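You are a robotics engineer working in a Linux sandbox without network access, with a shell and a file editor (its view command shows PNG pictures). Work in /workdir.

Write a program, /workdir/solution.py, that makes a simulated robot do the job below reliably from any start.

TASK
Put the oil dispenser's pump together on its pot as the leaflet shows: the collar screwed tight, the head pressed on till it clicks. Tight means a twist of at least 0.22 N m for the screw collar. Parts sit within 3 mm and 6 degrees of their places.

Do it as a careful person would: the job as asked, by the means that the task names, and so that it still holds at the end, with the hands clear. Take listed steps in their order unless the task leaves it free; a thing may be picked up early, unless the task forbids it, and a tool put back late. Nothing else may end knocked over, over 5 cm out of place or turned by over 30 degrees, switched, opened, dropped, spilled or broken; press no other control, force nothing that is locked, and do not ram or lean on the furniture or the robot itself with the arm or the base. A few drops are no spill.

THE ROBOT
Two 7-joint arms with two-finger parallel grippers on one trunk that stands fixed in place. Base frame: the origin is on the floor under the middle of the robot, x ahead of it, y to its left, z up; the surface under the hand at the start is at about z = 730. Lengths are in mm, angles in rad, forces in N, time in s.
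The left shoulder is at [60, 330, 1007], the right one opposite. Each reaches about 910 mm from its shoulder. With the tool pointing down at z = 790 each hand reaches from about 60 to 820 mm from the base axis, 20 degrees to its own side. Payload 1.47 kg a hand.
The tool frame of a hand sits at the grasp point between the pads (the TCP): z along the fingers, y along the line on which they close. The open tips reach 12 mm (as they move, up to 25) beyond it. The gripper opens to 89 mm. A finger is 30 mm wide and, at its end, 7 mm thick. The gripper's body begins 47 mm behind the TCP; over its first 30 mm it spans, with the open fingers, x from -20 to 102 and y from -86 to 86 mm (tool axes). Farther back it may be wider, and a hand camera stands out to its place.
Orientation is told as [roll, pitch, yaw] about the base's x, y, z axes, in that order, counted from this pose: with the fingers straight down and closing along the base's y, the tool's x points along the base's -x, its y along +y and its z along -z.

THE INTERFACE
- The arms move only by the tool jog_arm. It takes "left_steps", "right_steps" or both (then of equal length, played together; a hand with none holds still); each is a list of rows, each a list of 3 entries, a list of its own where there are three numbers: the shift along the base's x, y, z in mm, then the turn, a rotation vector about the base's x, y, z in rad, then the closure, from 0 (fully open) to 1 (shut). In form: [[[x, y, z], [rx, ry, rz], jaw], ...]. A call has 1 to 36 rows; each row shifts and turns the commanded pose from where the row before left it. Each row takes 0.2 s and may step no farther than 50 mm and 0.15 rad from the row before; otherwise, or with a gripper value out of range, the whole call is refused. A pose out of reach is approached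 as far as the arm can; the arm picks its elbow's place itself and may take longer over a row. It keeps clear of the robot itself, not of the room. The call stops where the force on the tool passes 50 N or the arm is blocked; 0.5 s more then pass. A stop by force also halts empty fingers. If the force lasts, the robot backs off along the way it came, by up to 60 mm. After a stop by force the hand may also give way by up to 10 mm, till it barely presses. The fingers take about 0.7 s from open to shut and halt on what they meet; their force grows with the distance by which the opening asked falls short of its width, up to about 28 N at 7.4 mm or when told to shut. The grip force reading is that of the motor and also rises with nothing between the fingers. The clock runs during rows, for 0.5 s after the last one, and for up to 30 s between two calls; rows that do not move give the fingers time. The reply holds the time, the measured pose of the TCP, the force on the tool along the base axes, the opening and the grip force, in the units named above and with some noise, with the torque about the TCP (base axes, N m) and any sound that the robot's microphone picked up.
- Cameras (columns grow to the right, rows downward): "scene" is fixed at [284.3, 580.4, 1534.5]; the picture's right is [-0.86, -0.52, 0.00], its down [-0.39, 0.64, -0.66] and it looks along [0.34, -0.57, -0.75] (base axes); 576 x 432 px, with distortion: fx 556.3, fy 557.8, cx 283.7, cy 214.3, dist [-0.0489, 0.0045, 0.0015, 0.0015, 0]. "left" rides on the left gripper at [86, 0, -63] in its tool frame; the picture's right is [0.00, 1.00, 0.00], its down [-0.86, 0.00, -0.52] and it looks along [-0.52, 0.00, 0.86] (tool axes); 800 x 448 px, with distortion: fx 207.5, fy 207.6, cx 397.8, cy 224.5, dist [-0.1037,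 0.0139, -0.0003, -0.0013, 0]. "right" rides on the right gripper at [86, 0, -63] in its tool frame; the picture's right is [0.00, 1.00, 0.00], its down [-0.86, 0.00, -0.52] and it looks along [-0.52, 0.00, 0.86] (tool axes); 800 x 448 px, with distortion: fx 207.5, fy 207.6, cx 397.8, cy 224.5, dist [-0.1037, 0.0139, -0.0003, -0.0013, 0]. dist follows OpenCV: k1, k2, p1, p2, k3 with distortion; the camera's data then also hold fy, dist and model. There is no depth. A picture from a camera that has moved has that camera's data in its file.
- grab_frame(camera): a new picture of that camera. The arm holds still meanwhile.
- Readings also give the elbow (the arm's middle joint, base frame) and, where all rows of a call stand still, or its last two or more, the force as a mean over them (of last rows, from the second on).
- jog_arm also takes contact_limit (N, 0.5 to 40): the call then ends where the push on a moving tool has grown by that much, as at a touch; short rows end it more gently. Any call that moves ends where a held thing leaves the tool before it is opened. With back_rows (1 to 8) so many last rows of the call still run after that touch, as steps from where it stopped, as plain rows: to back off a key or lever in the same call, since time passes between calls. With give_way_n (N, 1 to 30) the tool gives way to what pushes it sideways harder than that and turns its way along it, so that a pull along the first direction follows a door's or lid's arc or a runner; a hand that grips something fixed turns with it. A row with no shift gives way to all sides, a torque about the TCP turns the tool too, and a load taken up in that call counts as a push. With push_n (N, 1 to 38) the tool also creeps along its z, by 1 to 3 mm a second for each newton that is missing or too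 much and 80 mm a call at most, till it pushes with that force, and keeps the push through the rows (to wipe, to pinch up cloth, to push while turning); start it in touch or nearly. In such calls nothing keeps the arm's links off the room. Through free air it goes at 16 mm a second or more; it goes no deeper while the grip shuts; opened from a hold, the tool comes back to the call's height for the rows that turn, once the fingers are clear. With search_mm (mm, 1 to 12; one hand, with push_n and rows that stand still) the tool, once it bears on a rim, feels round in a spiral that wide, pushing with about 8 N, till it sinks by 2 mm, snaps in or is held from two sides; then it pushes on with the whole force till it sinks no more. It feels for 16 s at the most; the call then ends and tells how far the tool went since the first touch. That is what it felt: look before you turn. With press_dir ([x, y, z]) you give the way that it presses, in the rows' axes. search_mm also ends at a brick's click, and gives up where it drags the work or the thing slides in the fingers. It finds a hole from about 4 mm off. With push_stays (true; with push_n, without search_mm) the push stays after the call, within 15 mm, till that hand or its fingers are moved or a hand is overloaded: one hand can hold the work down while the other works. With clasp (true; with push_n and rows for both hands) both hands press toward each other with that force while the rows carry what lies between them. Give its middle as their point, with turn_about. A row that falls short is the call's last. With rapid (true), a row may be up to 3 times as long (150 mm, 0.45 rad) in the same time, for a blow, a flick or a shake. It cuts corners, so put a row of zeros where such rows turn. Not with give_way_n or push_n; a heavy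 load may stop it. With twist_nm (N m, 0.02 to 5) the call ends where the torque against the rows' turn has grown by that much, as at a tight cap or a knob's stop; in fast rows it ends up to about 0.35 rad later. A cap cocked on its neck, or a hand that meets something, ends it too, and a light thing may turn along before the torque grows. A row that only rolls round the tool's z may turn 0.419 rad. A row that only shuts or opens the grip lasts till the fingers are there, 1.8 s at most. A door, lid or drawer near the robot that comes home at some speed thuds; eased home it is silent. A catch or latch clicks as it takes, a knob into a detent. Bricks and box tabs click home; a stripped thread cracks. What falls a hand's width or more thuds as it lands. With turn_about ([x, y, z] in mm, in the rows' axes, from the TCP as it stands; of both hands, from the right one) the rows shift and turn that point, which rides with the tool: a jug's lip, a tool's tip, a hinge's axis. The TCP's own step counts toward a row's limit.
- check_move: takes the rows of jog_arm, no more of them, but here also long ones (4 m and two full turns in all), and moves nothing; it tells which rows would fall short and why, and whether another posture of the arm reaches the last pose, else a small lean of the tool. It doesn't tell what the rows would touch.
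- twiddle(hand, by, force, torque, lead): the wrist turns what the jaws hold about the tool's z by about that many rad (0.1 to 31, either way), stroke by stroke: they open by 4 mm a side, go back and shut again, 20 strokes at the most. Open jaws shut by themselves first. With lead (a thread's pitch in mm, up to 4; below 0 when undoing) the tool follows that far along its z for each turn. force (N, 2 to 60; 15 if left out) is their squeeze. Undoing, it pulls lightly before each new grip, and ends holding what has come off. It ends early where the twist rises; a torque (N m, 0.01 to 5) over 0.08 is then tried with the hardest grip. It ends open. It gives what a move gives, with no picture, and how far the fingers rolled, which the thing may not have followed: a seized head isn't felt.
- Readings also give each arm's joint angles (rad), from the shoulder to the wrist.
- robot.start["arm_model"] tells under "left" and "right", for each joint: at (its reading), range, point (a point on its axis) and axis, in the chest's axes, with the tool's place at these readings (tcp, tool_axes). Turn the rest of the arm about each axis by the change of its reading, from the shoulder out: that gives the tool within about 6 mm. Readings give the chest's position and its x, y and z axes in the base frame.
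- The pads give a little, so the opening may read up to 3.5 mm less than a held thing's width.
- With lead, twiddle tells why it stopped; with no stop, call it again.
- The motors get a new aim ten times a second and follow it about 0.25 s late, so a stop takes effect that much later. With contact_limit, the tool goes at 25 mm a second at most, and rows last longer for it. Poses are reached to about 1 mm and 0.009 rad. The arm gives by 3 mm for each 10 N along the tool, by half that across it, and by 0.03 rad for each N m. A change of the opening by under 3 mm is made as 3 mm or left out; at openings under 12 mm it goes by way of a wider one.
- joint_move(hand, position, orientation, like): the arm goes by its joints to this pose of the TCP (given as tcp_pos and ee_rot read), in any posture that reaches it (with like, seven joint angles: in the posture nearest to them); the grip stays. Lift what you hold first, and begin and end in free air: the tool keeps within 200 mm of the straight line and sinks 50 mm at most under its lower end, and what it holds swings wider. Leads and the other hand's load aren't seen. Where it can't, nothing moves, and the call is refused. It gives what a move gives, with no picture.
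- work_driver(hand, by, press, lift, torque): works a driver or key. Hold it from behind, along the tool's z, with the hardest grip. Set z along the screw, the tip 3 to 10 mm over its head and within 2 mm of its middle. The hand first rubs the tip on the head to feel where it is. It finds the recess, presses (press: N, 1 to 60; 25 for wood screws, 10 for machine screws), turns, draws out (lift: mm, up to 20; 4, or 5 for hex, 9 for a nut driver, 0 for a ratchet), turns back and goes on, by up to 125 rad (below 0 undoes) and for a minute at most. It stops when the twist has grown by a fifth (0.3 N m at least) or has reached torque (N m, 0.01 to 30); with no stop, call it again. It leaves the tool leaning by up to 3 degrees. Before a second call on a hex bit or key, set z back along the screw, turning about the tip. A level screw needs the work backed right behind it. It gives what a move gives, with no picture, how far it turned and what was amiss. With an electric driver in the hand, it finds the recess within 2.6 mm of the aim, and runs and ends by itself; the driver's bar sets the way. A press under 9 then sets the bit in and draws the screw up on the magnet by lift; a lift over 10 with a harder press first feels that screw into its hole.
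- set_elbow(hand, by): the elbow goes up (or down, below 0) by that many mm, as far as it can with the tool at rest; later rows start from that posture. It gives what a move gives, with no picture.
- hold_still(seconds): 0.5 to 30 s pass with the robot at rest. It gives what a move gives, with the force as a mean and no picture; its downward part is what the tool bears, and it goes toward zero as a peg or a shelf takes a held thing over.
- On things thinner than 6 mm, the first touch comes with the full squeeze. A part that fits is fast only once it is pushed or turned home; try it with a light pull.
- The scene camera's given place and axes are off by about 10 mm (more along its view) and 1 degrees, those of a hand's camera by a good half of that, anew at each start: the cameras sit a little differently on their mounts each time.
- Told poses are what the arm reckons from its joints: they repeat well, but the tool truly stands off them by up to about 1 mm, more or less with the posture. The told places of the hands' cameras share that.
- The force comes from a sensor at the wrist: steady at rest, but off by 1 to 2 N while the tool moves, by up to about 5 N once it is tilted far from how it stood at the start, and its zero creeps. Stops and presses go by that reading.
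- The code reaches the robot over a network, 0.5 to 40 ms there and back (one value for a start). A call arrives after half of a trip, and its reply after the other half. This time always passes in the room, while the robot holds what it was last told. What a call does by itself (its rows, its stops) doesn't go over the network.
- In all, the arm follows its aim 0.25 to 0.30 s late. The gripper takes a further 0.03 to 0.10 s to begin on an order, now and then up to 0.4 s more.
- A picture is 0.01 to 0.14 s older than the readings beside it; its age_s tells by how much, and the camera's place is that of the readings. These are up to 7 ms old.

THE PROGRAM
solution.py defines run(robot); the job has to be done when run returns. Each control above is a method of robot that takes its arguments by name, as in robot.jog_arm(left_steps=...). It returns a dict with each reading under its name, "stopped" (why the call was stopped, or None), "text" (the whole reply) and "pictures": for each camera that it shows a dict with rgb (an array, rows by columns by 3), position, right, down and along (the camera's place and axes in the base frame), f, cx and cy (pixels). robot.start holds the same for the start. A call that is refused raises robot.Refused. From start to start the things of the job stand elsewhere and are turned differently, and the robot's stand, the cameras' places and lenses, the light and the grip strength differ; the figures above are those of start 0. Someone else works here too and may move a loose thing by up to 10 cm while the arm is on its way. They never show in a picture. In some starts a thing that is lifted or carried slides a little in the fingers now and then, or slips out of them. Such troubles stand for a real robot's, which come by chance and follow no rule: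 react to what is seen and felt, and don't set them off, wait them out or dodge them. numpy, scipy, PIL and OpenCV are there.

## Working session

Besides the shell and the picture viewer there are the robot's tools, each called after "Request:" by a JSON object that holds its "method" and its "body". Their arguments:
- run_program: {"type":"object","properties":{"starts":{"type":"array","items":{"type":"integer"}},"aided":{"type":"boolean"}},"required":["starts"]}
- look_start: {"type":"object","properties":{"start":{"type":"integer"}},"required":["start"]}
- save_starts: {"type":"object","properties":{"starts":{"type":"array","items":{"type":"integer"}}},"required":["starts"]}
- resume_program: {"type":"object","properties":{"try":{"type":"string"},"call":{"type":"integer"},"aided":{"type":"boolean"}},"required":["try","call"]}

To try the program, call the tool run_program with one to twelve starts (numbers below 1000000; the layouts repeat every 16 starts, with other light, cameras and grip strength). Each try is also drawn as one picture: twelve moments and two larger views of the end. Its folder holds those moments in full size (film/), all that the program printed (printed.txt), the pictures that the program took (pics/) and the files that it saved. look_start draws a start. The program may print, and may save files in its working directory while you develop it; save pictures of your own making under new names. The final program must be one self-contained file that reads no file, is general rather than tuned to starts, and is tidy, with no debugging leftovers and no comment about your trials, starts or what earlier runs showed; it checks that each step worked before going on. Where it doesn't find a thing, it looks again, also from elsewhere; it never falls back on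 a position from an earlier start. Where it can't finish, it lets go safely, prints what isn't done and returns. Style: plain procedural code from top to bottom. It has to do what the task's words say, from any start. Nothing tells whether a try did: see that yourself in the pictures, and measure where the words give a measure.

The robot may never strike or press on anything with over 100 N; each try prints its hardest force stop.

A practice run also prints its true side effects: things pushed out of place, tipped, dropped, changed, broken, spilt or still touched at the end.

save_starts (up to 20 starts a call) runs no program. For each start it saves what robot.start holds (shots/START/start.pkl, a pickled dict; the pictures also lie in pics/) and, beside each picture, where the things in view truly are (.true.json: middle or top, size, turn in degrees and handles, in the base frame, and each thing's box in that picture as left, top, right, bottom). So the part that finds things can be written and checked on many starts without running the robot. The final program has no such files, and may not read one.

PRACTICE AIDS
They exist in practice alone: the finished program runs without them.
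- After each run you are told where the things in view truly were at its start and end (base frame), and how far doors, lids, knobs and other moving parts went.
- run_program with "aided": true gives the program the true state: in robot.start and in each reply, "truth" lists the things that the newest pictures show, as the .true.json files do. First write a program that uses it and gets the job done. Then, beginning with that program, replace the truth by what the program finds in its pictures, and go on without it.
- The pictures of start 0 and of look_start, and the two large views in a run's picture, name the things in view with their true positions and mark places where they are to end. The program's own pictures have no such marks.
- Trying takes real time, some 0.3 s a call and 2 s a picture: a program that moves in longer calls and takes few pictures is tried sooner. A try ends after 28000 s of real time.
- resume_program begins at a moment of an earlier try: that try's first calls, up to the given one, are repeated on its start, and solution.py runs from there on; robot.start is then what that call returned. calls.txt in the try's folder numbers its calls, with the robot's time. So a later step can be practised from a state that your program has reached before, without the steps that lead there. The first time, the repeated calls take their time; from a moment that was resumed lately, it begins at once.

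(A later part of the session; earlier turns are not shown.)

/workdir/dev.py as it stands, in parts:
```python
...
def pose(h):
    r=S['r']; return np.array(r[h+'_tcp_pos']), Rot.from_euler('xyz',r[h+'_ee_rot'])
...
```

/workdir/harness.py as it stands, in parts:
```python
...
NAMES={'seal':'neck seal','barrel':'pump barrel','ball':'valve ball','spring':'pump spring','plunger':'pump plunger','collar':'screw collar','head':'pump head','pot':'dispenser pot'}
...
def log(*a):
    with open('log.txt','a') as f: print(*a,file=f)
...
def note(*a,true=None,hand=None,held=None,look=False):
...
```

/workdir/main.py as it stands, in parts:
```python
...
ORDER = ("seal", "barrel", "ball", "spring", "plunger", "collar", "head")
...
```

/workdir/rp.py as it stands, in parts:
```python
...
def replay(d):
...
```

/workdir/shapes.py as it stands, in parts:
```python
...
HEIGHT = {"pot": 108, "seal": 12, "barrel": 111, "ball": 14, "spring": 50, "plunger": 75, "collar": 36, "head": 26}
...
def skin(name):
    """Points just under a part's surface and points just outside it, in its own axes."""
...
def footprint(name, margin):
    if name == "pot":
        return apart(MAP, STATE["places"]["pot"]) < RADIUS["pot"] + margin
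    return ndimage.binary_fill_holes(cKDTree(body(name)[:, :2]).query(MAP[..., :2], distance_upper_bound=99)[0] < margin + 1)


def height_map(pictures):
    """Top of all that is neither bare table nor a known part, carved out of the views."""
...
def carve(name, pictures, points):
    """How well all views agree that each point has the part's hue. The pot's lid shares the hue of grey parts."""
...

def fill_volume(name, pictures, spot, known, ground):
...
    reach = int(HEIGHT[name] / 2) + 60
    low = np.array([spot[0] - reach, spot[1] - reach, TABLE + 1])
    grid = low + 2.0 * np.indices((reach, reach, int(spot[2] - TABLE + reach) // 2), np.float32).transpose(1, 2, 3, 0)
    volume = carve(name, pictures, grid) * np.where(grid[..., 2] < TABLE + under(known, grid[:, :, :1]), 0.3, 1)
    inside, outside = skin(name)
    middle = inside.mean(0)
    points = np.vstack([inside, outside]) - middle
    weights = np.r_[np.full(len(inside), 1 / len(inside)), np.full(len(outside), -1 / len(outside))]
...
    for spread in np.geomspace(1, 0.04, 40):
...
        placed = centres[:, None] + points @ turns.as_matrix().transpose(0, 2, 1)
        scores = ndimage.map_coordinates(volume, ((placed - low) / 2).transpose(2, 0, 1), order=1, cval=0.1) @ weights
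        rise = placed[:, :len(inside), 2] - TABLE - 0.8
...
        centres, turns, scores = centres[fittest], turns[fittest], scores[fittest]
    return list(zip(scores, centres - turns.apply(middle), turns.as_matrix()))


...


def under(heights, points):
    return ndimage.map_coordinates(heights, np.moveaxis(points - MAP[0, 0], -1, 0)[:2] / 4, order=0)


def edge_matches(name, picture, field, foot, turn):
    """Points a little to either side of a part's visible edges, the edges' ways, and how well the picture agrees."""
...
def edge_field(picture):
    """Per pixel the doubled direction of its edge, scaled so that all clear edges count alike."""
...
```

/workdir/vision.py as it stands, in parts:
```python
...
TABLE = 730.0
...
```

```bash
cd /workdir && sed -n 400,800p main.py
```

```text
                worth -= 20 * undone + 0.3 * fall + 0.05 * lever + 2 * abs(lean) + 0.03 * max(span - 560, 0)
                plans.append((worth, hand, nearest_yaw(hand, foot, yaw), lean, 2 * radius, *tcp, room, contact, fall, undone, station))
    if not plans:
        raise RuntimeError("the %s is out of reach" % name)
    note("rescue", name, max(plans))
    return max(plans)[1:8]


def pick_up_anyhow(name):
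    hand, yaw, lean, width, *point = plan_rescue(name)
    way_in = (body(name)[:, 2].max() + 45 - point[2]) * tool_axes(yaw, lean)[:, 2] / np.cos(lean)
    use(hand)
    travel(hand, at_height(point - way_in, CRUISE), yaw, lean)
    set_jaws(hand, width + 14)
    if not move(hand, point - way_in, yaw, lean, step=20, contact_limit=8):
        raise RuntimeError("something is in the way to the %s" % name)
    grasp(hand, name, np.array(point), way_in, width)


def follow_slide(hand, name, picture):
    """See whether the part has slid in the fingers and take note of it; gives the shift and the turn."""
    held, slant = STATE["held"], STATE["slant"]
    arm = max((tip_reach(STATE["width"]) * UP - held) @ tool_axes(0, slant)[2] + 6, 10)
    STATE["held"], STATE["slant"] = (name != "ball" and track_marks(picture, arm)) or (held, slant)
    note("slide", STATE["held"] - held, STATE["slant"] - slant, hand=hand, held=name)
    return STATE["held"] - held, STATE["slant"] - slant


def free_spot(hand, name, lean, below):
    """Where and at what yaw the hand has the most room to set the part down."""
    room = 4 * ndimage.distance_transform_edt(skyline(name, STATE["heights"]) == 0)
    spots = (np.abs(MAP[..., 0] - 520) < 120) & (np.abs(SIDE[hand] * MAP[..., 1] - 160) < 170) & (room > min(room.max(), 40))
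    plans = []
    for spot, space in list(zip(MAP[spots], room[spots]))[::37]:
        points = obstacles(name, spot)
        for twist in (1.3, 1.8, 4.5, 5.0):
            yaw = twisted(hand, spot, twist)
            axes = tool_axes(yaw, lean)
            tcp = at_height(spot - axes @ STATE["held"], STATE["level"][hand] + below)
            if stretch(hand, at_height(tcp, CRUISE), yaw, lean) < LONGEST_STRETCH - 20:
                worth = min(space, 95) + 2 * min(clearance(points, tcp, axes, FULL_OPEN), 25) - 0.02 * abs(spot[0] - 520)
                plans.append((worth, nearest_yaw(hand, tcp, yaw), *tcp))
    note("spot", max(plans), len(plans))
    return max(plans)[1], np.array(max(plans)[2:])


def put_aside(name):
    """Set down what is still held, on a free part of the table and as upright as the wrist allows."""
    hand = STATE["hand"]
    if STATE["held"] is None:
        return
    STATE["left at"] = held_foot(hand)
    try:
        point, yaw, lean = tool_pose(hand)
        if holds(hand):
            travel(hand, at_height(point, 1000), yaw, lean)
        if not holds(hand):
            return
        follow_slide(hand, name, snap(hand))
        lean = resting_lean(name, STATE["slant"])[0]
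        local = STATE["held"] + skin(name)[0] @ tool_axes(0, STATE["slant"])
        yaw, point = free_spot(hand, name, lean, max(lowest(local, lean) + 1, lowest(gripper_corners(STATE["width"]), lean)))
        travel(hand, at_height(point, 1000), yaw, 0.0)
        travel(hand, point + 22 * UP, yaw, lean, 1000)
        shift(hand, -36 * UP, step=1.5, contact_limit=4)
        STATE["left at"] = held_foot(hand)
        note("set down", reading(hand, "tcp_pos") - point, tool_pose(hand)[2], lean, hand=hand, look=True, held=name)
        shift(hand, 0.7 * UP)
        for width in (STATE["width"] + 6, STATE["width"] + 30):
            set_jaws(hand, width)
        STATE["held"] = None
        shift(hand, -70 * tool_axes(yaw, lean)[:, 2], step=10)
        note("stood", hand=hand, look=True, true=name)
    finally:
        if not holds(hand):
            STATE["held"] = None


# ---------------------------------------------------------------- putting in

PECKS = sorted(product(0.9 * np.arange(-3, 4), 0.8 * np.arange(-2, 3), [0]), key=lambda at: np.hypot(at[0], 1.4 * at[1]))[:17]


def held_foot(hand):
    tcp, axes = tool_frame(hand)
    return tcp + axes @ STATE["held"]


def depth(hand):
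    """The height of the held part's foot over the table."""
    return held_foot(hand)[2] - STATE["level"][hand]


def lower(hand, height, step=1.0, limit=3.5):
    """Lower the held part's foot to this height over the table; false if it meets something on the way."""
    free = shift(hand, (height - depth(hand)) * UP, step=step, contact_limit=limit)
    if not holds(hand):
        raise RuntimeError("the %s slipped out" % STATE["loose"][0])
    return free


def peck(hand, aim, offset, start, end):
    settle(hand, STATE["held"], at_height(aim + tool_frame(hand)[1] @ offset, STATE["level"][hand] + start))
    lower(hand, end)
    note("peck", "depth %.1f" % depth(hand), offset, hand=hand)
    return depth(hand)


def feel_in(hand, aim, start, inside, end):
    """Try round aim, from the height start down, till the foot is past the height inside; it stops at end."""
    for offset in PECKS:
        reached = peck(hand, aim, offset, start, end)
        if reached < inside:
            return
        start = min(start, reached + 2)
        shift(hand, (start - reached) * UP)
    raise RuntimeError("the %s does not go in" % STATE["loose"][0])


def feel_seat(hand, aim, mouth):
    """For a part that sinks in only a little: try round aim for the spot where it goes deeper than on the rim."""
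    depths = []
    for offset in PECKS:
        depths.append(peck(hand, aim, offset, mouth + 3, mouth - 9))
        if depths[-1] < max(max(depths) - 1.1, mouth - 1.0) or len(depths) == 7 and max(depths) < mouth:
            return
        shift(hand, 2.5 * UP)
    raise RuntimeError("the %s does not go on" % STATE["loose"][0])


def find_pot(hand, pictures):
    """Measure the pot; false if it is no longer near where it was, and then its new place is looked for."""
    pot = at_height(STATE["places"]["pot"], STATE["level"][hand])
    pot = fit_outline(SHAPES["lid"], pictures, pot, freedom=(20, 20, 0.3, 0, 0), reaches=(12, 8, 5, 3, 2))[0]
    each = [support_in(SHAPES["lid"], picture, pot) for picture in pictures]
    note("pot", pot, each, true="pot")
    if min(each) < 0.35:
        pot = find("pot", pictures[-1:])
    if pot is not None:
        STATE["places"]["pot"] = pot
    return min(each) >= 0.35


def find_mouth(hand, name, yaw, lean):
    """Carry the part over the pot, see how it sits in the hand and measure the axis that it has to go down."""
    axes = tool_axes(yaw, lean)
    for wide in (45, 45, 90, 45):
        pot = at_height(STATE["places"]["pot"], STATE["level"][hand])
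        over = pot + (MOUTH[name] + 22) * UP - axes @ STATE["held"]
        pictures = []
        for aside in (-wide, wide, 0):
            if not holds(hand):
                raise RuntimeError("the %s slipped out" % name)
            point = over + aside * axes[:, 1] - abs(aside) / 3 * unit(bearing(hand, pot))
            travel(hand, point, nearest_yaw(hand, point, yaw), lean, over[2] if pictures else max(CRUISE, over[2]))
            pictures.append(snap(hand))
        if find_pot(hand, pictures):
            break
    else:
        raise RuntimeError("the pot was not found")
    slid, turn = follow_slide(hand, name, pictures[-1])
    if abs(turn) > 0.06 or abs(slid[0]) > 2.5 or name in ("seal", "head") and slid.any():
        raise RuntimeError("the %s has slid in the fingers" % name)
    pot = STATE["places"]["pot"]
    if name in ("ball", "spring", "plunger"):
        return fit_outline(SHAPES["barrel"], pictures[:2], pot + SEAT["barrel"] * UP, freedom=(0.5, 0.5, 0.5, 0, 0))[0]
    if name in ("collar", "head"):
        return fit_outline(SHAPES["nib"], pictures[:2], pot + SEAT["plunger"] * UP, freedom=(1.5, 1.5, 0.5, 0, 0))[0]
    return pot


def let_go(hand, name):
    set_jaws(hand, WIDTH[name] + 10)
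    jog(hand, [STILL] * 2)
    STATE["held"] = None
    shift(hand, max(TABLE + TOP[name] + 45 - reading(hand, "tcp_pos")[2], 25) * UP, step=10)


def press_head(hand):
    rest = reading(hand, "contact_force")[2]
    while not STATE["snapped"] and depth(hand) > SEAT["head"] - 8:
        push = reading(hand, "contact_force")[2] - rest
        if push > 38 or not jog(hand, [(-(3 if push < 25 else 1.5) * UP, np.zeros(3)), STILL, STILL]):
            break
        note("press head", "depth %.1f" % depth(hand), hand=hand)


def put_in(hand, name):
    _, yaw, lean = tool_pose(hand)
    aim, mouth = find_mouth(hand, name, yaw_at_pot(hand, name, yaw), lean), MOUTH[name]
    STATE["snapped"] = False
    if name in ("seal", "head"):
        feel_seat(hand, aim, mouth)
    if name == "barrel":
        feel_in(hand, aim, mouth + 9, 88, 84)
        for _ in range(4):
            if depth(hand) > SEAT[name] + 12:
                lower(hand, SEAT[name] + 10, step=2.5, limit=6)
    if name == "ball":
        feel_in(hand, aim, mouth + 5, mouth + 0.5, mouth - 1)
    if name in ("spring", "plunger"):
        feel_in(hand, aim, mouth + 9, mouth - 10, mouth - 13)
        lower(hand, mouth + 3 - STATE["held"][2] + tip_reach(WIDTH[name]) if name == "spring" else SEAT[name] + 9, step=2, limit=6)
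    if name in ("barrel", "plunger"):
        lower(hand, SEAT[name] - 9)
    if name == "collar":
        settle(hand, STATE["held"], at_height(aim, STATE["level"][hand] + mouth + 10))
        lower(hand, 146, step=3)
        feel_in(hand, aim, max(depth(hand) + 1, 143), 122, 118)
        feel_in(hand, STATE["places"]["pot"], 118, 109.5, 102)
        jog(hand, [STILL] * 6, push_n=6)
    if name == "head":
        press_head(hand)
    note("put", name, "depth %.1f" % depth(hand), hand=hand)
    if depth(hand) > {"barrel": 27, "spring": 110, "plunger": 106}.get(name, np.inf):
        raise RuntimeError("the %s jams" % name)
    STATE["left at"] = held_foot(hand)
    let_go(hand, name)


# ---------------------------------------------------------------- finishing and checking

SUPPORT = {"seal": 0.45, "barrel": 0.17, "plunger": 0.17, "collar": 0.4, "head": 0.25}


def inspect(hand, name, fully=False):
    """Measure the pot and the part that was last put on it; gives the part's foot and the views."""
    height = TABLE + TOP[name] + 45
    for _ in range(4):
        pot, pictures = STATE["places"]["pot"], []
        yaw = twisted(hand, pot, LEAST_TWIST + 0.1)
        for point, yaw in all_round(hand, pot, 80) if fully else [(pot + aside * unit(yaw + np.pi / 2), yaw) for aside in (50, -50)]:
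            travel(hand, at_height(point, height), nearest_yaw(hand, point, yaw), 0, height)
            pictures.append(snap(hand))
        if find_pot(hand, pictures):
            break
    pot = STATE["places"]["pot"]
    foot, axes, support = fit_outline(SHAPES["nib" if name == "plunger" else name], pictures, pot + SEAT[name] * UP,
                                      freedom=(2, 2, 8, 0.03, 0.03), reaches=(14, 10, 6, 4, 2.5, 2))
    note("inspect", name, foot - pot, axes[:, 2], "support %.2f" % support, true=name)
    if support < SUPPORT[name] or apart(foot, pot) > 3 or foot[2] < pot[2] + SEAT[name] - 6:
        raise RuntimeError("the %s is not in its place" % name)
    return foot, pictures


def is_home(name, foot):
    return foot[2] < STATE["places"]["pot"][2] + SEAT[name] + 2.5


def press_down(hand, name, foot):
    """Press on the top of a part with the tips of both fingers."""
    width = max(WIDTH[name] - 15.4, 0)
    set_jaws(hand, width)
    home = STATE["places"]["pot"] + (SEAT[name] + HEIGHT[name] + tip_reach(width)) * UP
    over = home + (foot[2] - STATE["places"]["pot"][2] - SEAT[name] + 4) * UP
    travel(hand, over, tool_pose(hand)[1], height=over[2] + 15)
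    settle(hand, np.zeros(3), over)
    for force in (20, 38):
        shift(hand, -24 * UP, step=1, contact_limit=force)
        note("pressed", name, reading(hand, "tcp_pos") - home, hand=hand)
        if reading(hand, "tcp_pos")[2] < home[2] + 0.8:
            break
    shift(hand, 25 * UP, step=10)


def take_on_pot(hand, name, foot, yaw):
    """Close an upright hand round a part that sits on the pot; gives the twist that the wrist read before."""
    set_jaws(hand, WIDTH[name] + 14)
    point = grip_point(name, foot, tool_axes(yaw, 0))
    travel(hand, at_height(point, TABLE + TOP[name] + 45), yaw, height=900)
    if not move(hand, point + 30 * UP, yaw, step=20, contact_limit=8) or not shift(hand, -30 * UP, step=3, contact_limit=5):
        raise RuntimeError("something is in the way to the %s" % name)
    settle(hand, np.zeros(3), point)
    rest = reading(hand, "ft_torque")[2]
    set_jaws(hand, 0)
    STATE["width"] = WIDTH[name]
    if not holds(hand):
        let_go(hand, name)
        raise RuntimeError("the fingers missed the %s" % name)
    return rest


def run_down_collar(hand, back_first):
    if back_first:
        STATE["reply"] = STATE["robot"].twiddle(hand=hand, by=-3.0, force=20, lead=-3)
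        set_jaws(hand, 0)
    jog(hand, [STILL] * 6, push_n=6)
    for _ in range(5):
        STATE["reply"] = STATE["robot"].twiddle(hand=hand, by=7.0, force=20, lead=3, torque=0.15)
        if "twist at the wrist rose" in STATE["reply"]["text"]:
            break


def tighten_collar(hand, rest):
    """Turn in small steps, pressing down so that the pot doesn't turn along; gives the twist reached."""
    jog(hand, [STILL] * 5, push_n=24)
    for _ in range(40):
        jog(hand, [(np.zeros(3), -0.025 * UP)] + [STILL] * 3, push_n=24)
        twist = reading(hand, "ft_torque")[2] - rest
        note("tighten %.2f" % twist, hand=hand)
        if twist > 0.36:
            break
    return twist


def screw_collar(hand):
    for attempt in range(5):
        foot = inspect(hand, "collar")[0]
        rest = take_on_pot(hand, "collar", at_height(STATE["places"]["pot"], foot[2]), twisted(hand, foot, np.pi))
        tight = is_home("collar", foot) and tighten_collar(hand, rest) > 0.3
        if not is_home("collar", foot):
            run_down_collar(hand, attempt > 0)
        let_go(hand, "collar")
        if tight:
            return
    raise RuntimeError("the collar does not get tight")


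def turn_head(hand, foot, spout, turn):
    """Turn the head on the plunger, from the one of two grips along its spout that leaves the wrist more play."""
    yaw = min([nearest_yaw(hand, foot, spout + half) for half in (0, np.pi)],
              key=lambda yaw: abs(yaw + turn / 2 - twisted(hand, foot, np.pi)))
    take_on_pot(hand, "head", at_height(STATE["places"]["pot"], foot[2]), yaw)
    count = int(abs(turn) / 0.08) + 1
    jog(hand, [(np.zeros(3), turn / count * UP)] * count + [STILL] * 2, twist_nm=0.3)
    let_go(hand, "head")


def finish(name):
    """Bring a part that has been put in home and check that it is; the plunger's height tells of ball and spring."""
    if name in ("ball", "spring"):
        if STATE["left at"] is None or apart(STATE["left at"], STATE["places"]["pot"]) > 7:
            raise RuntimeError("the %s was not found" % name)
        return
    hand = hand_for(STATE["places"]["pot"]) if name in ("seal", "collar", "head") else STATE["hand"]
    use(hand)
    if name == "collar":
        screw_collar(hand)
    for _ in range(5):
        foot, pictures = inspect(hand, name, name in ("collar", "head"))
        if name in ("collar", "head"):
            STATE["label"] = label_angle(pictures)
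            note("label", np.degrees(wrap((STATE["label"] or 0) + np.pi / 2)), true="pot")
        if name == "collar" and not is_home(name, foot):
            break
        if not is_home(name, foot) or name == "head" and not STATE["snapped"]:
            press_down(hand, name, foot)
            STATE["snapped"] = True
            continue
        if name != "head":
            return
        if STATE["label"] is not None:
            spout = spout_angle(pictures, foot)
            note("spout", np.degrees(wrap(spout + np.pi / 2)), true="head")
            if abs(wrap(STATE["label"] - spout)) < 0.05:
                return
            turn_head(hand, foot, spout, wrap(STATE["label"] - spout))
    raise RuntimeError("the %s does not get home" % name)


def fit_part(name):
    STATE["left at"] = None
    for attempt in range(9):
        try:
            put_aside(name)
            if attempt == 0 and name in STATE["places"] or locate(name):
                plan = plan_grip(name) if is_upright(name) else None
                if plan is None:
                    pick_up_anyhow(name)
                    continue
                pick_up(name, *plan)
                put_in(plan[0], name)
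                del STATE["places"][name]
            return finish(name)
        except (RuntimeError, STATE["robot"].Refused) as trouble:
            print("Looking again: %s." % trouble)
            note("SETBACK", trouble, hand=STATE["hand"], look=True, true=name)
    raise RuntimeError("the %s could not be put in" % name)


def run(robot):
    STATE.update(robot=robot, reply=robot.start, closure={hand: 0.0 for hand in SIDE}, held=None, places={}, turns={},
                 level={}, gaps={hand: [] for hand in SIDE}, mount={hand: np.zeros(6) for hand in SIDE},
                 wood={hand: np.full(3, 100.0) for hand in SIDE}, loose=list(ORDER), label=None, snapped=False, hand="right")
    try:
        get_to_know_table()
        while STATE["loose"]:
            fit_part(STATE["loose"][0])
            del STATE["loose"][0]
        print("The pump is together.")
    except (RuntimeError, robot.Refused) as trouble:
        print("Not done: %s. Still to be put in: %s." % (trouble, ", ".join(STATE["loose"])))
    try:
        if STATE["loose"]:
            put_aside(STATE["loose"][0])
        for hand in SIDE:
            park(hand)
    except (RuntimeError, robot.Refused) as trouble:
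        print("The hands are not clear: %s." % trouble)
```

```bash
cd /workdir && cat harness.py devroles.py devdrop.py roles.txt lg.sh rp.py /tmp/fp4.py; ls runs; ls
```

```text
import builtins, pickle, time, os, numpy as np
np.set_printoptions(precision=2, suppress=True, linewidth=250, legacy='1.25')
NAMES={'seal':'neck seal','barrel':'pump barrel','ball':'valve ball','spring':'pump spring','plunger':'pump plunger','collar':'screw collar','head':'pump head','pot':'dispenser pot'}
H={'T':{},'n':0,'pics':[],'seen':set(),'time':{}}
def log(*a):
    with open('log.txt','a') as f: print(*a,file=f)
def fmt(v):
    if isinstance(v,(float,np.floating)): return '%.2f'%v
    if isinstance(v,(tuple,list)): return '('+' '.join(fmt(x) for x in v)+')'
    return str(v)
def true_foot(n):
    t=H['T'].get(NAMES[n])
    if t is None: return None
    c=np.array(t['centre'],float);c[2]=t['foot_top_z'][0]
    if n=='head': a=np.radians(t['yaw']);c=c+27*np.array([-np.sin(a),np.cos(a),0])
    return c
def extra(r):
    return [l[:230] for l in r['text'].split('\n') if l and not l.startswith(('left_','right_','chest','t:','left joints','right joints','taken','truth'))]
def note(*a,true=None,hand=None,held=None,look=False):
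    import motion; S=motion.STATE
    s='#%d '%H['n']+' '.join(fmt(x) for x in a)
    if look and hand:
        import main; main.snap(hand)
    if hand:
        r=S['reply']; s+=' | %s F%s T%s op%.1f'%(hand[0],np.array(r[hand+'_contact_force']),np.array(r[hand+'_ft_torque']),r[hand+'_opening'])
    n=true or held
    if n and true_foot(n) is not None:
        t=H['T'][NAMES[n]]; s+=' | TRUE%s %s yaw %d tilt %d'%('' if NAMES[n] in H['seen'] else '(old)',true_foot(n),t['yaw'],t['tilt'])
        if held and S.get('held') is not None:
            tcp,ax=motion.tool_frame(hand); s+=' inhand err %s'%((true_foot(n)-tcp)@ax-S['held'])
    log(s)
builtins.note=note
class Wrap:
    def __init__(s,robot): s.r=robot; s.start=robot.start; s.Refused=robot.Refused; s.upd(robot.start)
    def upd(s,r):
        if r.get('pictures') and 'truth' in r:
            H['seen']={t['name'] for t in r['truth']}
            for t in r['truth']:
                o=H['T'].get(t['name'])
                if o and 'bottle' not in t['name'] and 'leaflet' not in t['name'] and np.linalg.norm(np.array(o['centre'])-t['centre'])>8 and t['foot_top_z'][0]<740: log('#%d   MOVED'%H['n'],t['name'],o['centre'],'->',t['centre'],'tilt',t['tilt'])
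                H['T'][t['name']]=t
    def __getattr__(s,name):
        def call(**k):
            t0=time.time(); r=getattr(s.r,name)(**k); H['n']+=1; s.upd(r); H['time'][name]=H['time'].get(name,0)+time.time()-t0
            if 'left_tcp_pos' in r:
                h=k.get('hand') or ('left' if 'left_steps' in k else 'right')
                with open('joints.txt','a') as f: print(H['n'],h[0],np.array(r[h+'_tcp_pos']).round(),np.array(r[h+'_ee_rot']),np.array(r[h+'_joint angles']),np.array(r[h+'_elbow']).round(),file=f)
            if name=='grab_frame':
                import motion; S=motion.STATE; h=k['camera']
                H['pics'].append(dict({a:b for a,b in r['pictures'][h].items() if a!='rgb'},call=H['n'],hand=h,tcp=S['reply'][h+'_tcp_pos'],opening=S['reply'][h+'_opening'],T=dict(H['T']),held=S.get('held'),slant=S.get('slant'),places=dict(S['places']),turns=dict(S['turns']),loose=list(S['loose'])))
            else:
                e=[x for x in extra(r) if 'changed by as much' not in x and not (name=='set_elbow' and 'out of reach' in x)]
                if e: log('#%d   %s t=%.0f'%(H['n'],name,r.get('t',0)),e)
            return r
        return call
def go(robot):
    import main, motion, traceback
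    t=time.time()
    try: main.run(Wrap(robot))
    except Exception: log(traceback.format_exc()); raise
    finally:
        S=motion.STATE
        log('END calls',H['n'],'pics',len(H['pics']),'real %.0f'%(time.time()-t),'sim',S['reply'].get('t'),{k:int(v) for k,v in H['time'].items()},'cpu %.0f'%time.process_time())
        pickle.dump({'pics':H['pics'],'state':{k:v for k,v in S.items() if k not in('robot','reply','first')}},open('meta.pkl','wb'))
"""roles.txt: one line per process: 'plain' | 'drop a,b' (full job, injected drops) | 'only a,b' (rescue practice) ; name may end in ! (tilted release)"""
import sys, os, fcntl; sys.path.insert(0,"/workdir")
import harness, main
from main import *
def take_role():
    with open('/workdir/roles.txt','r+') as f:
        fcntl.flock(f,fcntl.LOCK_EX); L=f.read().split('\n'); f.seek(0); f.truncate(); f.write('\n'.join(L[1:]))
    return (L[0].split()+['plain',''])[:2] if L[0].strip() else ['plain','']
def drop(hand,name,tilted):
    rng=np.random.default_rng(int(abs(STATE['places']['pot'][0])*1000)+len(name)+harness.H['n'])
    tcp,yaw,lean=tool_pose(hand); pot=STATE['places']['pot']; way=(pot-tcp)*(1,1,0); way/=np.linalg.norm(way)
    shift(hand,rng.uniform(10,120)*UP,step=30)
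    if tilted:
        p=reading(hand,'tcp_pos'); p[2]=max(p[2],900); travel(hand,p,twisted(hand,p,1.57),0); move(hand,p,twisted(hand,p,1.57),-1.2)
    STATE['closure'][hand]=float(1-(WIDTH[name]+12)/FULL_OPEN)
    v=20*UP if rng.random()<.6 or tilted else 15*way+5*UP
    jog(hand,[(v,np.zeros(3))]*4); set_jaws(hand,0)
    note('DROPPED',name,hand=hand,look=True,true=name)
    raise RuntimeError('injected drop')
def run(robot):
    mode,names=take_role(); harness.log('ROLE',mode,names)
    todo={n.rstrip('!'):n.endswith('!') for n in names.split(',') if n and n!='plain'}; order=list(todo)
    put_in0,finish0,run0=main.put_in,main.finish,main.run
    def put_in(hand,name):
        if name in todo: drop(hand,name,todo.pop(name))
        if mode!='only': return put_in0(hand,name)
        note('RECOVERED',name,hand=hand,held=name); main.put_aside(name); STATE['keep']=at_height(STATE['left at'],TABLE)
    main.put_in=put_in
    if mode=='only':
        fit0=main.fit_part
        def finish(name):
            if 'keep' not in STATE: raise RuntimeError('not found')
            STATE['places'][name]=STATE.pop('keep')
        def fit(_):
            for name in order:
                STATE['loose']=[name]+[n for n in ORDER if n!=name]
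                try: fit0(name)
                except RuntimeError as e: note('GAVE UP',name,e)
            STATE['loose']=['x']
        main.finish,main.fit_part=finish,fit
    harness.go(robot)
import sys; sys.path.insert(0,"/workdir")
import harness, main
from main import *
def fit(_):
    rng=np.random.default_rng(int(abs(STATE['places']['pot'][0])*1000))
    for name in ("seal","collar","head","plunger","barrel","spring","ball"):
        STATE['loose']=[name]+[n for n in ORDER if n!=name]
        try:
            plan=plan_grip(name); hand=plan[0]; pick_up(name,*plan)
            if name in ("seal","collar","head"):
                yaw,p=free_spot(hand,name,-1.2,100); p[2]=rng.uniform(830,880); travel(hand,at_height(p,960),yaw); travel(hand,p,yaw,-1.3)
                STATE['closure'][hand]=float(1-(WIDTH[name]+12)/FULL_OPEN); jog(hand,[STILL]*8)
            else:
                shift(hand,rng.uniform(30,120)*UP,step=30); way=(STATE['places']['pot']-reading(hand,'tcp_pos'))*(1,1,0); way/=np.linalg.norm(way)
                STATE['closure'][hand]=float(1-(WIDTH[name]+12)/FULL_OPEN); jog(hand,[(15*way+8*UP,np.zeros(3))]*4)
            STATE['held']=None; shift(hand,40*UP); snap(hand); note('dropped',name,true=name)
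        except RuntimeError as e: note('no pick',name,e); STATE['held']=None
        del STATE['places'][name]
        STATE['heights']=height_map(survey('left')+survey('right')) if name in ('collar','head') else STATE['heights']
    note('SURVEY'); pictures=survey('left')+survey('right'); STATE['heights']=height_map(pictures)
    for name in ORDER:
        c=np.array(harness.H['T'][harness.NAMES[name]]['centre'],float); note('ORBIT',name,c,true=name)
        if c[2]>700: orbit(name,c+rng.normal(0,7,3))
        note('ORBITED',name,true=name)
    STATE['loose']=['x']
main.fit_part=fit
def run(robot): harness.go(robot)
d=${2:-$(ls -d /workdir/runs/* | tail -1)}; grep -E "${1:-.}" $d/log.txt | sed 's/q7 [-0-9.]*//; s/the force on the tool changed by as much as was asked; the commanded pose/TOUCH/; s/, / /g' | cut -c1-${W:-260}
from off import *
import harness, main, glob, os
from main import *
harness.log=print
def replay(d):
    if not os.path.isdir(d): d=sorted(glob.glob(f'/workdir/runs/{d}*'))[-1]
    m=pickle.load(open(d+'/meta.pkl','rb')); STATE.clear(); STATE.update(m['state']); STATE['gaps']={h:[] for h in SIDE}
    files=sorted(f for f in glob.glob(d+'/pics/*.png') if not os.path.basename(f).startswith('000'))
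    files.sort(key=lambda f:int(os.path.basename(f).split('_')[0]))
    P={}
    assert len(files)==len(m['pics']),(len(files),len(m['pics']))
    class L(dict):
        def __missing__(s,k):
            p,f=P[k]; p=dict(p,rgb=np.array(Image.open(f))[...,:3]); s[k]=develop(p); return s[k]
    for p,f in zip(m['pics'],files): P[p['call']]=(register(p,p['hand'],np.array(p['tcp']),p['opening']),f)
    out=L(); out.meta={k:v[0] for k,v in P.items()}
    return out
def crop(p,point,w=160,size=320,gain=None):
    c=np.clip(project(p,point),0,[799,447]); im=cv2.getRectSubPix(p['rgb'],(w,w),(float(c[0]),float(c[1])))
    im=cv2.resize(im,(size,size),interpolation=cv2.INTER_CUBIC)
    return np.ascontiguousarray((255*np.clip(im*(gain or 90/max(im.mean(),1))/255,0,1)**0.8).astype(np.uint8)[::-1,::-1])
from rp import *
import re,time,builtins
builtins.note=lambda *a,**k:None
out={}
for s in [int(a) for a in sys.argv[1:]]:
    run=f'/workdir/runs/026_start{s}'; P=replay(run); L=open(run+'/log.txt').read(); ks=sorted(P.meta)
    m=P.meta[[c for c in ks][28]]; STATE['places'],STATE['turns']=dict(m['places']),dict(m['turns']); H=height_map([P[c] for c in ks[:28]])
    STATE['places']={'pot':m['places']['pot']}
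    for name in ORDER:
        a=int(re.search(r'#(\d+) ORBIT '+name,L).group(1)); b=int(re.search(r'#(\d+) ORBITED '+name,L).group(1))
        V=[P[c] for c in ks if a<c<=b]; T=V[-1]['T'][NAMES[name]]; c=np.array(T['centre'],float); t0=time.time()
        spot=c+(8,-8,0); ground=np.where(H==27,27,0)+88*footprint('pot',0)
        poses=fill_volume(name,V,spot,np.maximum(H,ground),ground); F=[edge_field(p) for p in V]
        poses.sort(key=lambda p:-p[0]); keep=[]
        for p in poses:
            if all(p[2][:,2]@q[2][:,2]<0.9 for q in keep): keep.append(p)
        txt=[]
        for sc,foot,turn in keep[:5]:
            e=np.concatenate([edge_matches(name,p,f,foot,turn)[2].max(1) for p,f in zip(V,F)]).mean()
            cen=foot+turn@(27*(name=='head'),0,HEIGHT[name]/2)
            txt.append('%3.0f° h%.2f e%.2f d%-2.0f'%(np.degrees(np.arccos(np.clip(turn[2,2],-1,1))),sc,e,np.linalg.norm(cen-c)))
        print(s,'%-7s'%name,'%3d'%T['tilt'],'st%.2f'%best_near(name,V,at_height(spot,TABLE+STAND.get(name,0)),20)[1],'|',' | '.join(txt),'%.0fs'%(time.time()-t0),flush=True)
002_start1
003_start11
004_start11
005_start1
005_start8
005_start9
006_start1
007_start1
008_start1
009_start1
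010_start1
011_start1
012_start1
013_start1
014_start1
015_start16
015_start19
015_start22
015_start23
015_start25
015_start28
015_start29
015_start4
016_start4
017_start16
017_start19
017_start22
017_start23
017_start25
017_start28
017_start29
018_start32
019_start32
020_start32
021_start33
021_start34
021_start35
021_start36
021_start37
021_start38
022_start35
023_start39
023_start40
023_start41
023_start42
023_start43
023_start44
023_start45
023_start46
023_start47
023_start51
023_start53
023_start54
024_start32
024_start33
024_start34
024_start36
024_start40
024_start41
024_start45
024_start47
025_start48
025_start49
026_start50
026_start52
026_start55
026_start56
026_start58
__pycache__
cam.py
data
dev.py
devdrop.py
devroles.py
devsol.py
fh.py
fh2.py
fp.py
harness.py
inhand.py
kin.py
lg.sh
main.py
motion.py
off.py
old
pics
rect.py
roles.txt
rp.py
runs
shapes.py
shots
solution.py
start0
tab.py
vision.py
```

```bash
cd /workdir && python - <<'E'
s=open('shapes.py').read()
a=s.index('def fill_volume'); b=s.index('def under(')
s=s[:a]+'''def fill_volume(name, pictures, spot, known, ground):
    """Resting poses (score, foot, axes) that fill what the views carve out round spot; twelve of them stand on end."""
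    reach = int(HEIGHT[name] / 2) + 60
    low = np.array([spot[0] - reach, spot[1] - reach, TABLE + 1])
    grid = low + 2.0 * np.indices((reach, reach, int(spot[2] - TABLE + reach) // 2), np.float32).transpose(1, 2, 3, 0)
    volume = carve(name, pictures, grid) * np.where(grid[..., 2] < TABLE + under(known, grid[:, :, :1]), 0.3, 1)
    inside, outside = skin(name)
    middle = inside.mean(0)
    points = np.vstack([inside, outside]) - middle
    weights = np.r_[np.full(len(inside), 1 / len(inside)), np.full(len(outside), -1 / len(outside))]
    turns = Rotation.concatenate([Rotation.create_group("D6"), Rotation.create_group("I")])
    random, centres = np.random.default_rng(0), np.tile(spot, (72, 1))
    parents, fresh = np.arange(72).repeat(12), (np.arange(864) % 12 > 0)[:, None]
    freedom = fresh * np.where(parents[:, None] < 12, UP, 1)
    for spread in np.geomspace(1, 0.04, 40):
        centres = centres[parents] + fresh * random.normal(0, (4 + HEIGHT[name] / 10) * spread, (864, 3))
        turns = Rotation.from_rotvec(freedom * random.normal(0, 0.4 * spread, (864, 3))) * turns[parents]
        placed = centres[:, None] + points @ turns.as_matrix().transpose(0, 2, 1)
        scores = ndimage.map_coordinates(volume, ((placed - low) / 2).transpose(2, 0, 1), order=1, cval=0.1) @ weights
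        rise = placed[:, :len(inside), 2] - TABLE - 0.8
        hover = (rise - under(ground, placed[:, :len(inside)])).min(1)
        scores -= 0.03 * np.maximum(-rise.min(1), 0) + 0.015 * np.clip(hover, 0, 20)
        fittest = 12 * np.arange(72) + scores.reshape(72, 12).argmax(1)
        centres, turns, scores = centres[fittest], turns[fittest], scores[fittest]
    return list(zip(scores, centres - turns.apply(middle), turns.as_matrix()))


def find_pose(name, pictures, spot, known, ground):
    """Of the poses that fill the volume, the one whose edges are seen best: (score, foot, axes)."""
    fields, poses = [edge_field(picture) for picture in pictures], []
    for filled, foot, turn in fill_volume(name, pictures, spot, known, ground):
        edges = [edge_matches(name, *view, foot, turn)[2].max(1) for view in zip(pictures, fields)]
        poses.append((filled + (name != "ball") * np.concatenate(edges).mean(), foot, turn, filled))
    note("poses", poses)
    return max(poses, key=lambda pose: pose[0])[:3]


'''+s[b:]
open('shapes.py','w').write(s)
E
cat > /tmp/fp5.py <<'E'
from rp import *
import re,time,builtins
G={}
builtins.note=lambda *a,**k:G.update(p=a[1]) if a[0]=='poses' else None
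for s in [int(a) for a in sys.argv[1:]]:
    run=f'/workdir/runs/026_start{s}'; P=replay(run); L=open(run+'/log.txt').read(); ks=sorted(P.meta)
    m=P.meta[[c for c in ks][28]]; STATE['places'],STATE['turns']=dict(m['places']),dict(m['turns']); H=height_map([P[c] for c in ks[:28]])
    STATE['places']={'pot':m['places']['pot']}
    for name in ORDER:
        a=int(re.search(r'#(\d+) ORBIT '+name,L).group(1)); b=int(re.search(r'#(\d+) ORBITED '+name,L).group(1))
        V=[P[c] for c in ks if a<c<=b]; T=V[-1]['T'][NAMES[name]]; c=np.array(T['centre'],float); t0=time.time()
        spot=c+(8,-8,0); ground=np.where(H==27,27,0)+88*footprint('pot',0)
        find_pose(name,V,spot,np.maximum(H,ground),ground); poses=sorted(G['p'],key=lambda p:-p[0]); keep=[]
        for p in poses:
            if all(p[2][:,2]@q[2][:,2]<0.9 for q in keep): keep.append(p)
        txt=[]
        for sc,foot,turn,h in keep[:4]:
            cen=foot+turn@(27*(name=='head'),0,HEIGHT[name]/2)
            txt.append('%3.0f° h%.2f e%.2f d%-2.0f'%(np.degrees(np.arccos(np.clip(turn[2,2],-1,1))),h,sc-h,np.linalg.norm(cen-c)))
        print(s,'%-7s'%name,'%3d'%T['tilt'],'|',' | '.join(txt),'%.0fs'%(time.time()-t0),flush=True)
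E
(python /tmp/fp5.py 52 55 > /tmp/o1.txt 2>&1 &  python /tmp/fp5.py 56 58 > /tmp/o2.txt 2>&1; wait); cat /tmp/o1.txt /tmp/o2.txt
```

```text
52 seal      0 |   2° h0.58 e0.77 d1  | 171° h0.48 e0.63 d4  | 153° h0.37 e0.52 d9  | 147° h0.37 e0.42 d10 6s
52 barrel   85 |  85° h0.45 e0.51 d1  |  93° h0.44 e0.27 d2  | 113° h0.21 e0.21 d18 | 119° h0.21 e0.17 d22 6s
52 ball      4 |  73° h0.60 e0.00 d1  |  41° h0.60 e0.00 d1  |  64° h0.60 e0.00 d1  |  52° h0.60 e0.00 d1  4s
52 spring    0 | 180° h0.35 e0.32 d1  |   0° h0.33 e0.32 d1  |  88° h0.23 e0.13 d16 |  89° h0.22 e0.14 d16 6s
52 plunger  94 |  94° h0.59 e0.48 d2  |  94° h0.47 e0.30 d1  |  66° h0.31 e0.28 d15 | 120° h0.18 e0.22 d18 6s
52 collar  180 | 180° h0.37 e0.58 d1  |   0° h0.36 e0.37 d2  |  47° h0.44 e0.28 d12 |  44° h0.43 e0.28 d12 6s
52 head      0 |   0° h0.46 e0.51 d1  | 180° h0.37 e0.40 d17 |  92° h0.40 e0.25 d6  |  87° h0.40 e0.24 d5  5s
55 seal    180 | 180° h0.56 e0.60 d1  |   1° h0.36 e0.42 d1  |  49° h0.24 e0.27 d8  | 133° h0.26 e0.22 d14 5s
55 barrel   85 |  85° h0.45 e0.44 d3  |  87° h0.42 e0.22 d2  | 122° h0.17 e0.19 d27 | 149° h0.14 e0.16 d48 7s
55 ball      7 |  53° h0.46 e0.00 d2  | 119° h0.46 e0.00 d3  | 102° h0.46 e0.00 d2  |  70° h0.46 e0.00 d2  5s
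55 spring   90 |  89° h0.34 e0.20 d0  |  88° h0.34 e0.19 d1  |   6° h0.17 e0.19 d22 | 115° h0.21 e0.15 d9  6s
55 plunger  94 |  96° h0.57 e0.37 d2  |  95° h0.47 e0.21 d1  |  26° h0.29 e0.15 d35 | 147° h0.19 e0.13 d33 6s
55 collar   97 |  95° h0.47 e0.40 d1  |  84° h0.45 e0.32 d4  | 161° h0.38 e0.30 d6  |   6° h0.40 e0.24 d6  6s
55 head     90 |  88° h0.37 e0.45 d42 |  90° h0.35 e0.40 d14 |   0° h0.32 e0.33 d19 | 173° h0.39 e0.25 d4  6s
56 seal      0 |   0° h0.57 e0.76 d0  | 167° h0.49 e0.56 d5  | 147° h0.33 e0.33 d11 |  49° h0.25 e0.29 d9  6s
56 barrel   85 |  84° h0.43 e0.49 d1  |  94° h0.42 e0.25 d3  | 129° h0.18 e0.11 d31 | 180° h0.16 e0.12 d57 6s
56 ball     15 |  51° h0.58 e0.00 d0  |  51° h0.57 e0.00 d1  |  54° h0.57 e0.00 d1  | 122° h0.57 e0.00 d2  5s
56 spring   90 |  89° h0.32 e0.21 d1  |  89° h0.31 e0.21 d1  | 180° h0.14 e0.18 d23 |   0° h0.12 e0.19 d23 6s
56 plunger  94 |  95° h0.59 e0.44 d1  |  93° h0.47 e0.25 d11 |   9° h0.32 e0.14 d40 |  96° h0.18 e0.16 d42 6s
56 collar    0 |   0° h0.47 e0.47 d2  | 174° h0.42 e0.37 d0  | 145° h0.39 e0.22 d6  | 147° h0.38 e0.21 d5  6s
56 head     90 |  90° h0.48 e0.38 d1  |  88° h0.39 e0.40 d41 |   8° h0.34 e0.31 d23 | 180° h0.39 e0.25 d5  6s
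58 seal    180 | 180° h0.40 e0.54 d1  |   0° h0.26 e0.39 d1  |  37° h0.16 e0.30 d6  |  36° h0.15 e0.29 d6  6s
58 barrel    0 |   0° h0.18 e0.54 d1  | 180° h0.15 e0.30 d2  |  38° h0.13 e0.17 d27 |  59° h0.12 e0.15 d39 7s
58 ball     16 |  56° h0.50 e0.00 d1  |  59° h0.50 e0.00 d1  | 114° h0.50 e0.00 d2  |  68° h0.50 e0.00 d1  5s
58 spring   90 |  90° h0.36 e0.14 d3  |  89° h0.35 e0.15 d1  |  90° h0.32 e0.10 d10 |  89° h0.30 e0.09 d11 6s
58 plunger   0 |   1° h0.46 e0.32 d19 | 176° h0.39 e0.33 d3  | 136° h0.17 e0.14 d9  |  95° h0.17 e0.14 d32 6s
58 collar    0 |   0° h0.47 e0.49 d1  | 173° h0.40 e0.32 d1  | 137° h0.38 e0.18 d7  | 143° h0.37 e0.19 d6  6s
58 head    180 | 180° h0.44 e0.50 d1  |   0° h0.34 e0.56 d2  |  88° h0.33 e0.31 d37 |  89° h0.35 e0.27 d38 6s
```

```bash
cd /workdir && sed -i 's/poses.append((filled + (name != "ball") \* np.concatenate(edges).mean(), foot, turn, filled))/poses.append((filled + (name != "ball") * 0.5 * np.concatenate(edges).mean(), foot, turn, filled))/' shapes.py && sed -i 's/for name in ORDER:/for name in ("head","collar"):/; s/if all(p\[2\]\[:,2\]@q\[2\]\[:,2\]<0.9 for q in keep)/if all(p[2][:,2]@q[2][:,2]<0.9 or name=="head" and p[2][:,0]@q[2][:,0]<0.8 for q in keep)/; s/keep\[:4\]/keep[:5]/' /tmp/fp5.py && (python /tmp/fp5.py 52 55 > /tmp/o1.txt 2>&1 &  python /tmp/fp5.py 56 58 > /tmp/o2.txt 2>&1; wait); cat /tmp/o1.txt /tmp/o2.txt; grep -n "def sheet" -A12 off.py rp.py | head -30
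```

```text
52 head      0 |   0° h0.46 e0.26 d1  |   0° h0.38 e0.25 d24 |   0° h0.37 e0.26 d41 | 180° h0.37 e0.20 d39 | 180° h0.37 e0.20 d36 6s
52 collar  180 | 180° h0.37 e0.29 d1  |  47° h0.44 e0.14 d12 |  44° h0.43 e0.14 d12 |  49° h0.43 e0.14 d12 |  47° h0.43 e0.13 d11 6s
55 head     90 |  88° h0.37 e0.22 d42 |  90° h0.36 e0.22 d25 |  90° h0.35 e0.20 d14 |  92° h0.35 e0.19 d33 |  87° h0.35 e0.19 d47 6s
55 collar   97 |  95° h0.47 e0.20 d1  |  84° h0.45 e0.16 d4  | 180° h0.39 e0.14 d8  |   6° h0.40 e0.12 d6  |  95° h0.42 e0.10 d2  6s
56 head     90 |  90° h0.48 e0.19 d1  |  88° h0.39 e0.20 d41 |  92° h0.38 e0.20 d22 |  89° h0.36 e0.20 d53 | 180° h0.39 e0.13 d5  6s
56 collar    0 |   4° h0.48 e0.23 d2  | 174° h0.42 e0.18 d0  | 145° h0.39 e0.11 d6  | 101° h0.40 e0.09 d7  | 147° h0.38 e0.10 d5  6s
58 head    180 | 180° h0.44 e0.25 d1  |   0° h0.34 e0.28 d2  |   6° h0.33 e0.27 d54 |   0° h0.32 e0.28 d32 |   6° h0.33 e0.26 d52 6s
58 collar    0 |   5° h0.49 e0.23 d2  | 173° h0.40 e0.16 d1  | 137° h0.38 e0.09 d7  | 143° h0.37 e0.09 d6  | 102° h0.38 e0.07 d8  6s
off.py:26:def sheet(ims,cols,out='/tmp/a.png'):
off.py-27-    ims=list(ims)
off.py-28-    while len(ims)%cols: ims.append(ims[0]*0)
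off.py-29-    Image.fromarray(np.vstack([np.hstack(ims[i:i+cols]) for i in range(0,len(ims),cols)])).save(out)
off.py-30-def calibrated(s):
off.py-31-    d=load(s);M=pickle.load(open('/workdir/data/mounts.pk','rb'))
off.py-32-    for h in SIDE: STATE['mount'][h]=M[s,h]
off.py-33-    for k in d:
off.py-34-        for p in d[k]: develop(p)
off.py-35-    return d
off.py-36-NAMES={'seal':'neck seal','barrel':'pump barrel','ball':'valve ball','spring':'pump spring','plunger':'pump plunger','collar':'screw collar','head':'pump head','pot':'dispenser pot'}
off.py-37-def true_foot(T,n):
off.py-38-    t=T[NAMES[n]];c=np.array(t['centre']);c[2]=t['foot_top_z'][0]
```

```bash
cd /workdir && python - <<'E'
s=open('shapes.py').read()
s=s.replace('''    middle = inside.mean(0)
''','''    middle = inside.mean(0) * UP
''')
s=s.replace('''    freedom = fresh * np.where(parents[:, None] < 12, UP, 1)
''','''    freedom, spinning = fresh * np.where(parents[:, None] < 12, UP, 1), (np.arange(864) % 12 > 8)[:, None] * UP
''')
s=s.replace('''        turns = Rotation.from_rotvec(freedom * random.normal(0, 0.4 * spread, (864, 3))) * turns[parents]
''','''        turns = Rotation.from_rotvec(freedom * random.normal(0, 0.4 * spread, (864, 3))) * turns[parents]
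        turns = turns * Rotation.from_rotvec(spinning * random.uniform(-np.pi, np.pi, (864, 1)))
''')
s=s.replace('''        poses.append((filled + (name != "ball") * 0.5 * np.concatenate(edges).mean(), foot, turn, filled))
''','''        sharp = np.concatenate(edges).mean() + 0.05 * (abs(turn[2, 2]) > 0.9999)
        poses.append((filled + 0.5 * sharp * (name != "ball"), foot, turn, filled))
''')
open('shapes.py','w').write(s)
E
sed -i 's/for name in ("head","collar"):/for name in ORDER:/; s/keep\[:5\]/keep[:3]/' /tmp/fp5.py; (python /tmp/fp5.py 52 55 > /tmp/o1.txt 2>&1 &  python /tmp/fp5.py 56 58 > /tmp/o2.txt 2>&1; wait); cat /tmp/o1.txt /tmp/o2.txt
```

```text
52 seal      0 |   0° h0.58 e0.41 d1  | 171° h0.48 e0.31 d4  | 147° h0.38 e0.21 d11 6s
52 barrel   85 |  84° h0.46 e0.26 d1  |  95° h0.44 e0.14 d2  | 180° h0.15 e0.09 d56 6s
52 ball      4 |  56° h0.60 e0.00 d1  |  52° h0.60 e0.00 d1  |  71° h0.60 e0.00 d1  5s
52 spring    0 | 179° h0.35 e0.18 d1  |   0° h0.33 e0.19 d0  | 138° h0.22 e0.09 d6  6s
52 plunger  94 |  94° h0.60 e0.24 d2  |  95° h0.48 e0.12 d11 |  46° h0.29 e0.12 d31 6s
52 collar  180 | 180° h0.38 e0.31 d1  |  42° h0.43 e0.15 d12 |  21° h0.40 e0.18 d8  6s
52 head      0 |   0° h0.46 e0.28 d1  |   5° h0.38 e0.24 d24 | 174° h0.42 e0.18 d5  6s
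55 seal    180 | 180° h0.57 e0.33 d1  |   0° h0.37 e0.23 d1  |  47° h0.24 e0.13 d8  6s
55 barrel   85 |  85° h0.45 e0.22 d2  |  95° h0.42 e0.13 d3  | 180° h0.15 e0.07 d58 7s
55 ball      7 |  61° h0.46 e0.00 d1  |  64° h0.46 e0.00 d1  | 106° h0.46 e0.00 d2  5s
55 spring   90 |  90° h0.34 e0.10 d0  |  88° h0.34 e0.10 d1  |   0° h0.17 e0.12 d23 6s
55 plunger  94 |  95° h0.59 e0.18 d1  |  94° h0.49 e0.09 d4  |   8° h0.32 e0.07 d40 6s
55 collar   97 |  98° h0.48 e0.19 d2  |  86° h0.45 e0.15 d3  | 180° h0.39 e0.17 d8  6s
55 head     90 |  86° h0.44 e0.22 d1  |  90° h0.37 e0.23 d41 |  86° h0.35 e0.21 d35 6s
56 seal      0 |   0° h0.58 e0.40 d0  | 165° h0.49 e0.28 d5  | 148° h0.36 e0.18 d10 6s
56 barrel   85 |  84° h0.44 e0.25 d2  |  87° h0.44 e0.11 d1  | 112° h0.22 e0.08 d18 7s
56 ball     15 |  58° h0.58 e0.00 d0  | 125° h0.58 e0.00 d2  | 114° h0.58 e0.00 d2  5s
56 spring   90 |  89° h0.33 e0.10 d1  |  90° h0.32 e0.10 d1  |  91° h0.21 e0.07 d11 6s
56 plunger  94 |  95° h0.59 e0.22 d1  |  94° h0.47 e0.14 d3  |   0° h0.31 e0.10 d41 7s
56 collar    0 |   0° h0.47 e0.26 d1  | 180° h0.42 e0.19 d2  | 102° h0.40 e0.10 d7  6s
56 head     90 |  90° h0.43 e0.20 d2  |  87° h0.39 e0.20 d40 |  93° h0.37 e0.19 d42 5s
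58 seal    180 | 180° h0.40 e0.29 d1  |   1° h0.26 e0.22 d1  | 151° h0.21 e0.13 d9  6s
58 barrel    0 |   0° h0.18 e0.29 d2  | 180° h0.15 e0.17 d3  | 107° h0.15 e0.06 d44 7s
58 ball     16 |  55° h0.51 e0.00 d1  |  57° h0.50 e0.00 d1  |  54° h0.50 e0.00 d1  5s
58 spring   90 |  89° h0.36 e0.07 d3  |  89° h0.35 e0.08 d2  |  89° h0.33 e0.05 d9  5s
58 plunger   0 |   0° h0.46 e0.18 d19 | 180° h0.39 e0.18 d3  |  95° h0.18 e0.09 d31 6s
58 collar    0 |   0° h0.47 e0.27 d1  | 180° h0.39 e0.18 d1  | 149° h0.39 e0.10 d5  7s
58 head    180 | 180° h0.44 e0.27 d1  |   0° h0.34 e0.30 d2  |   0° h0.32 e0.31 d48 6s
```

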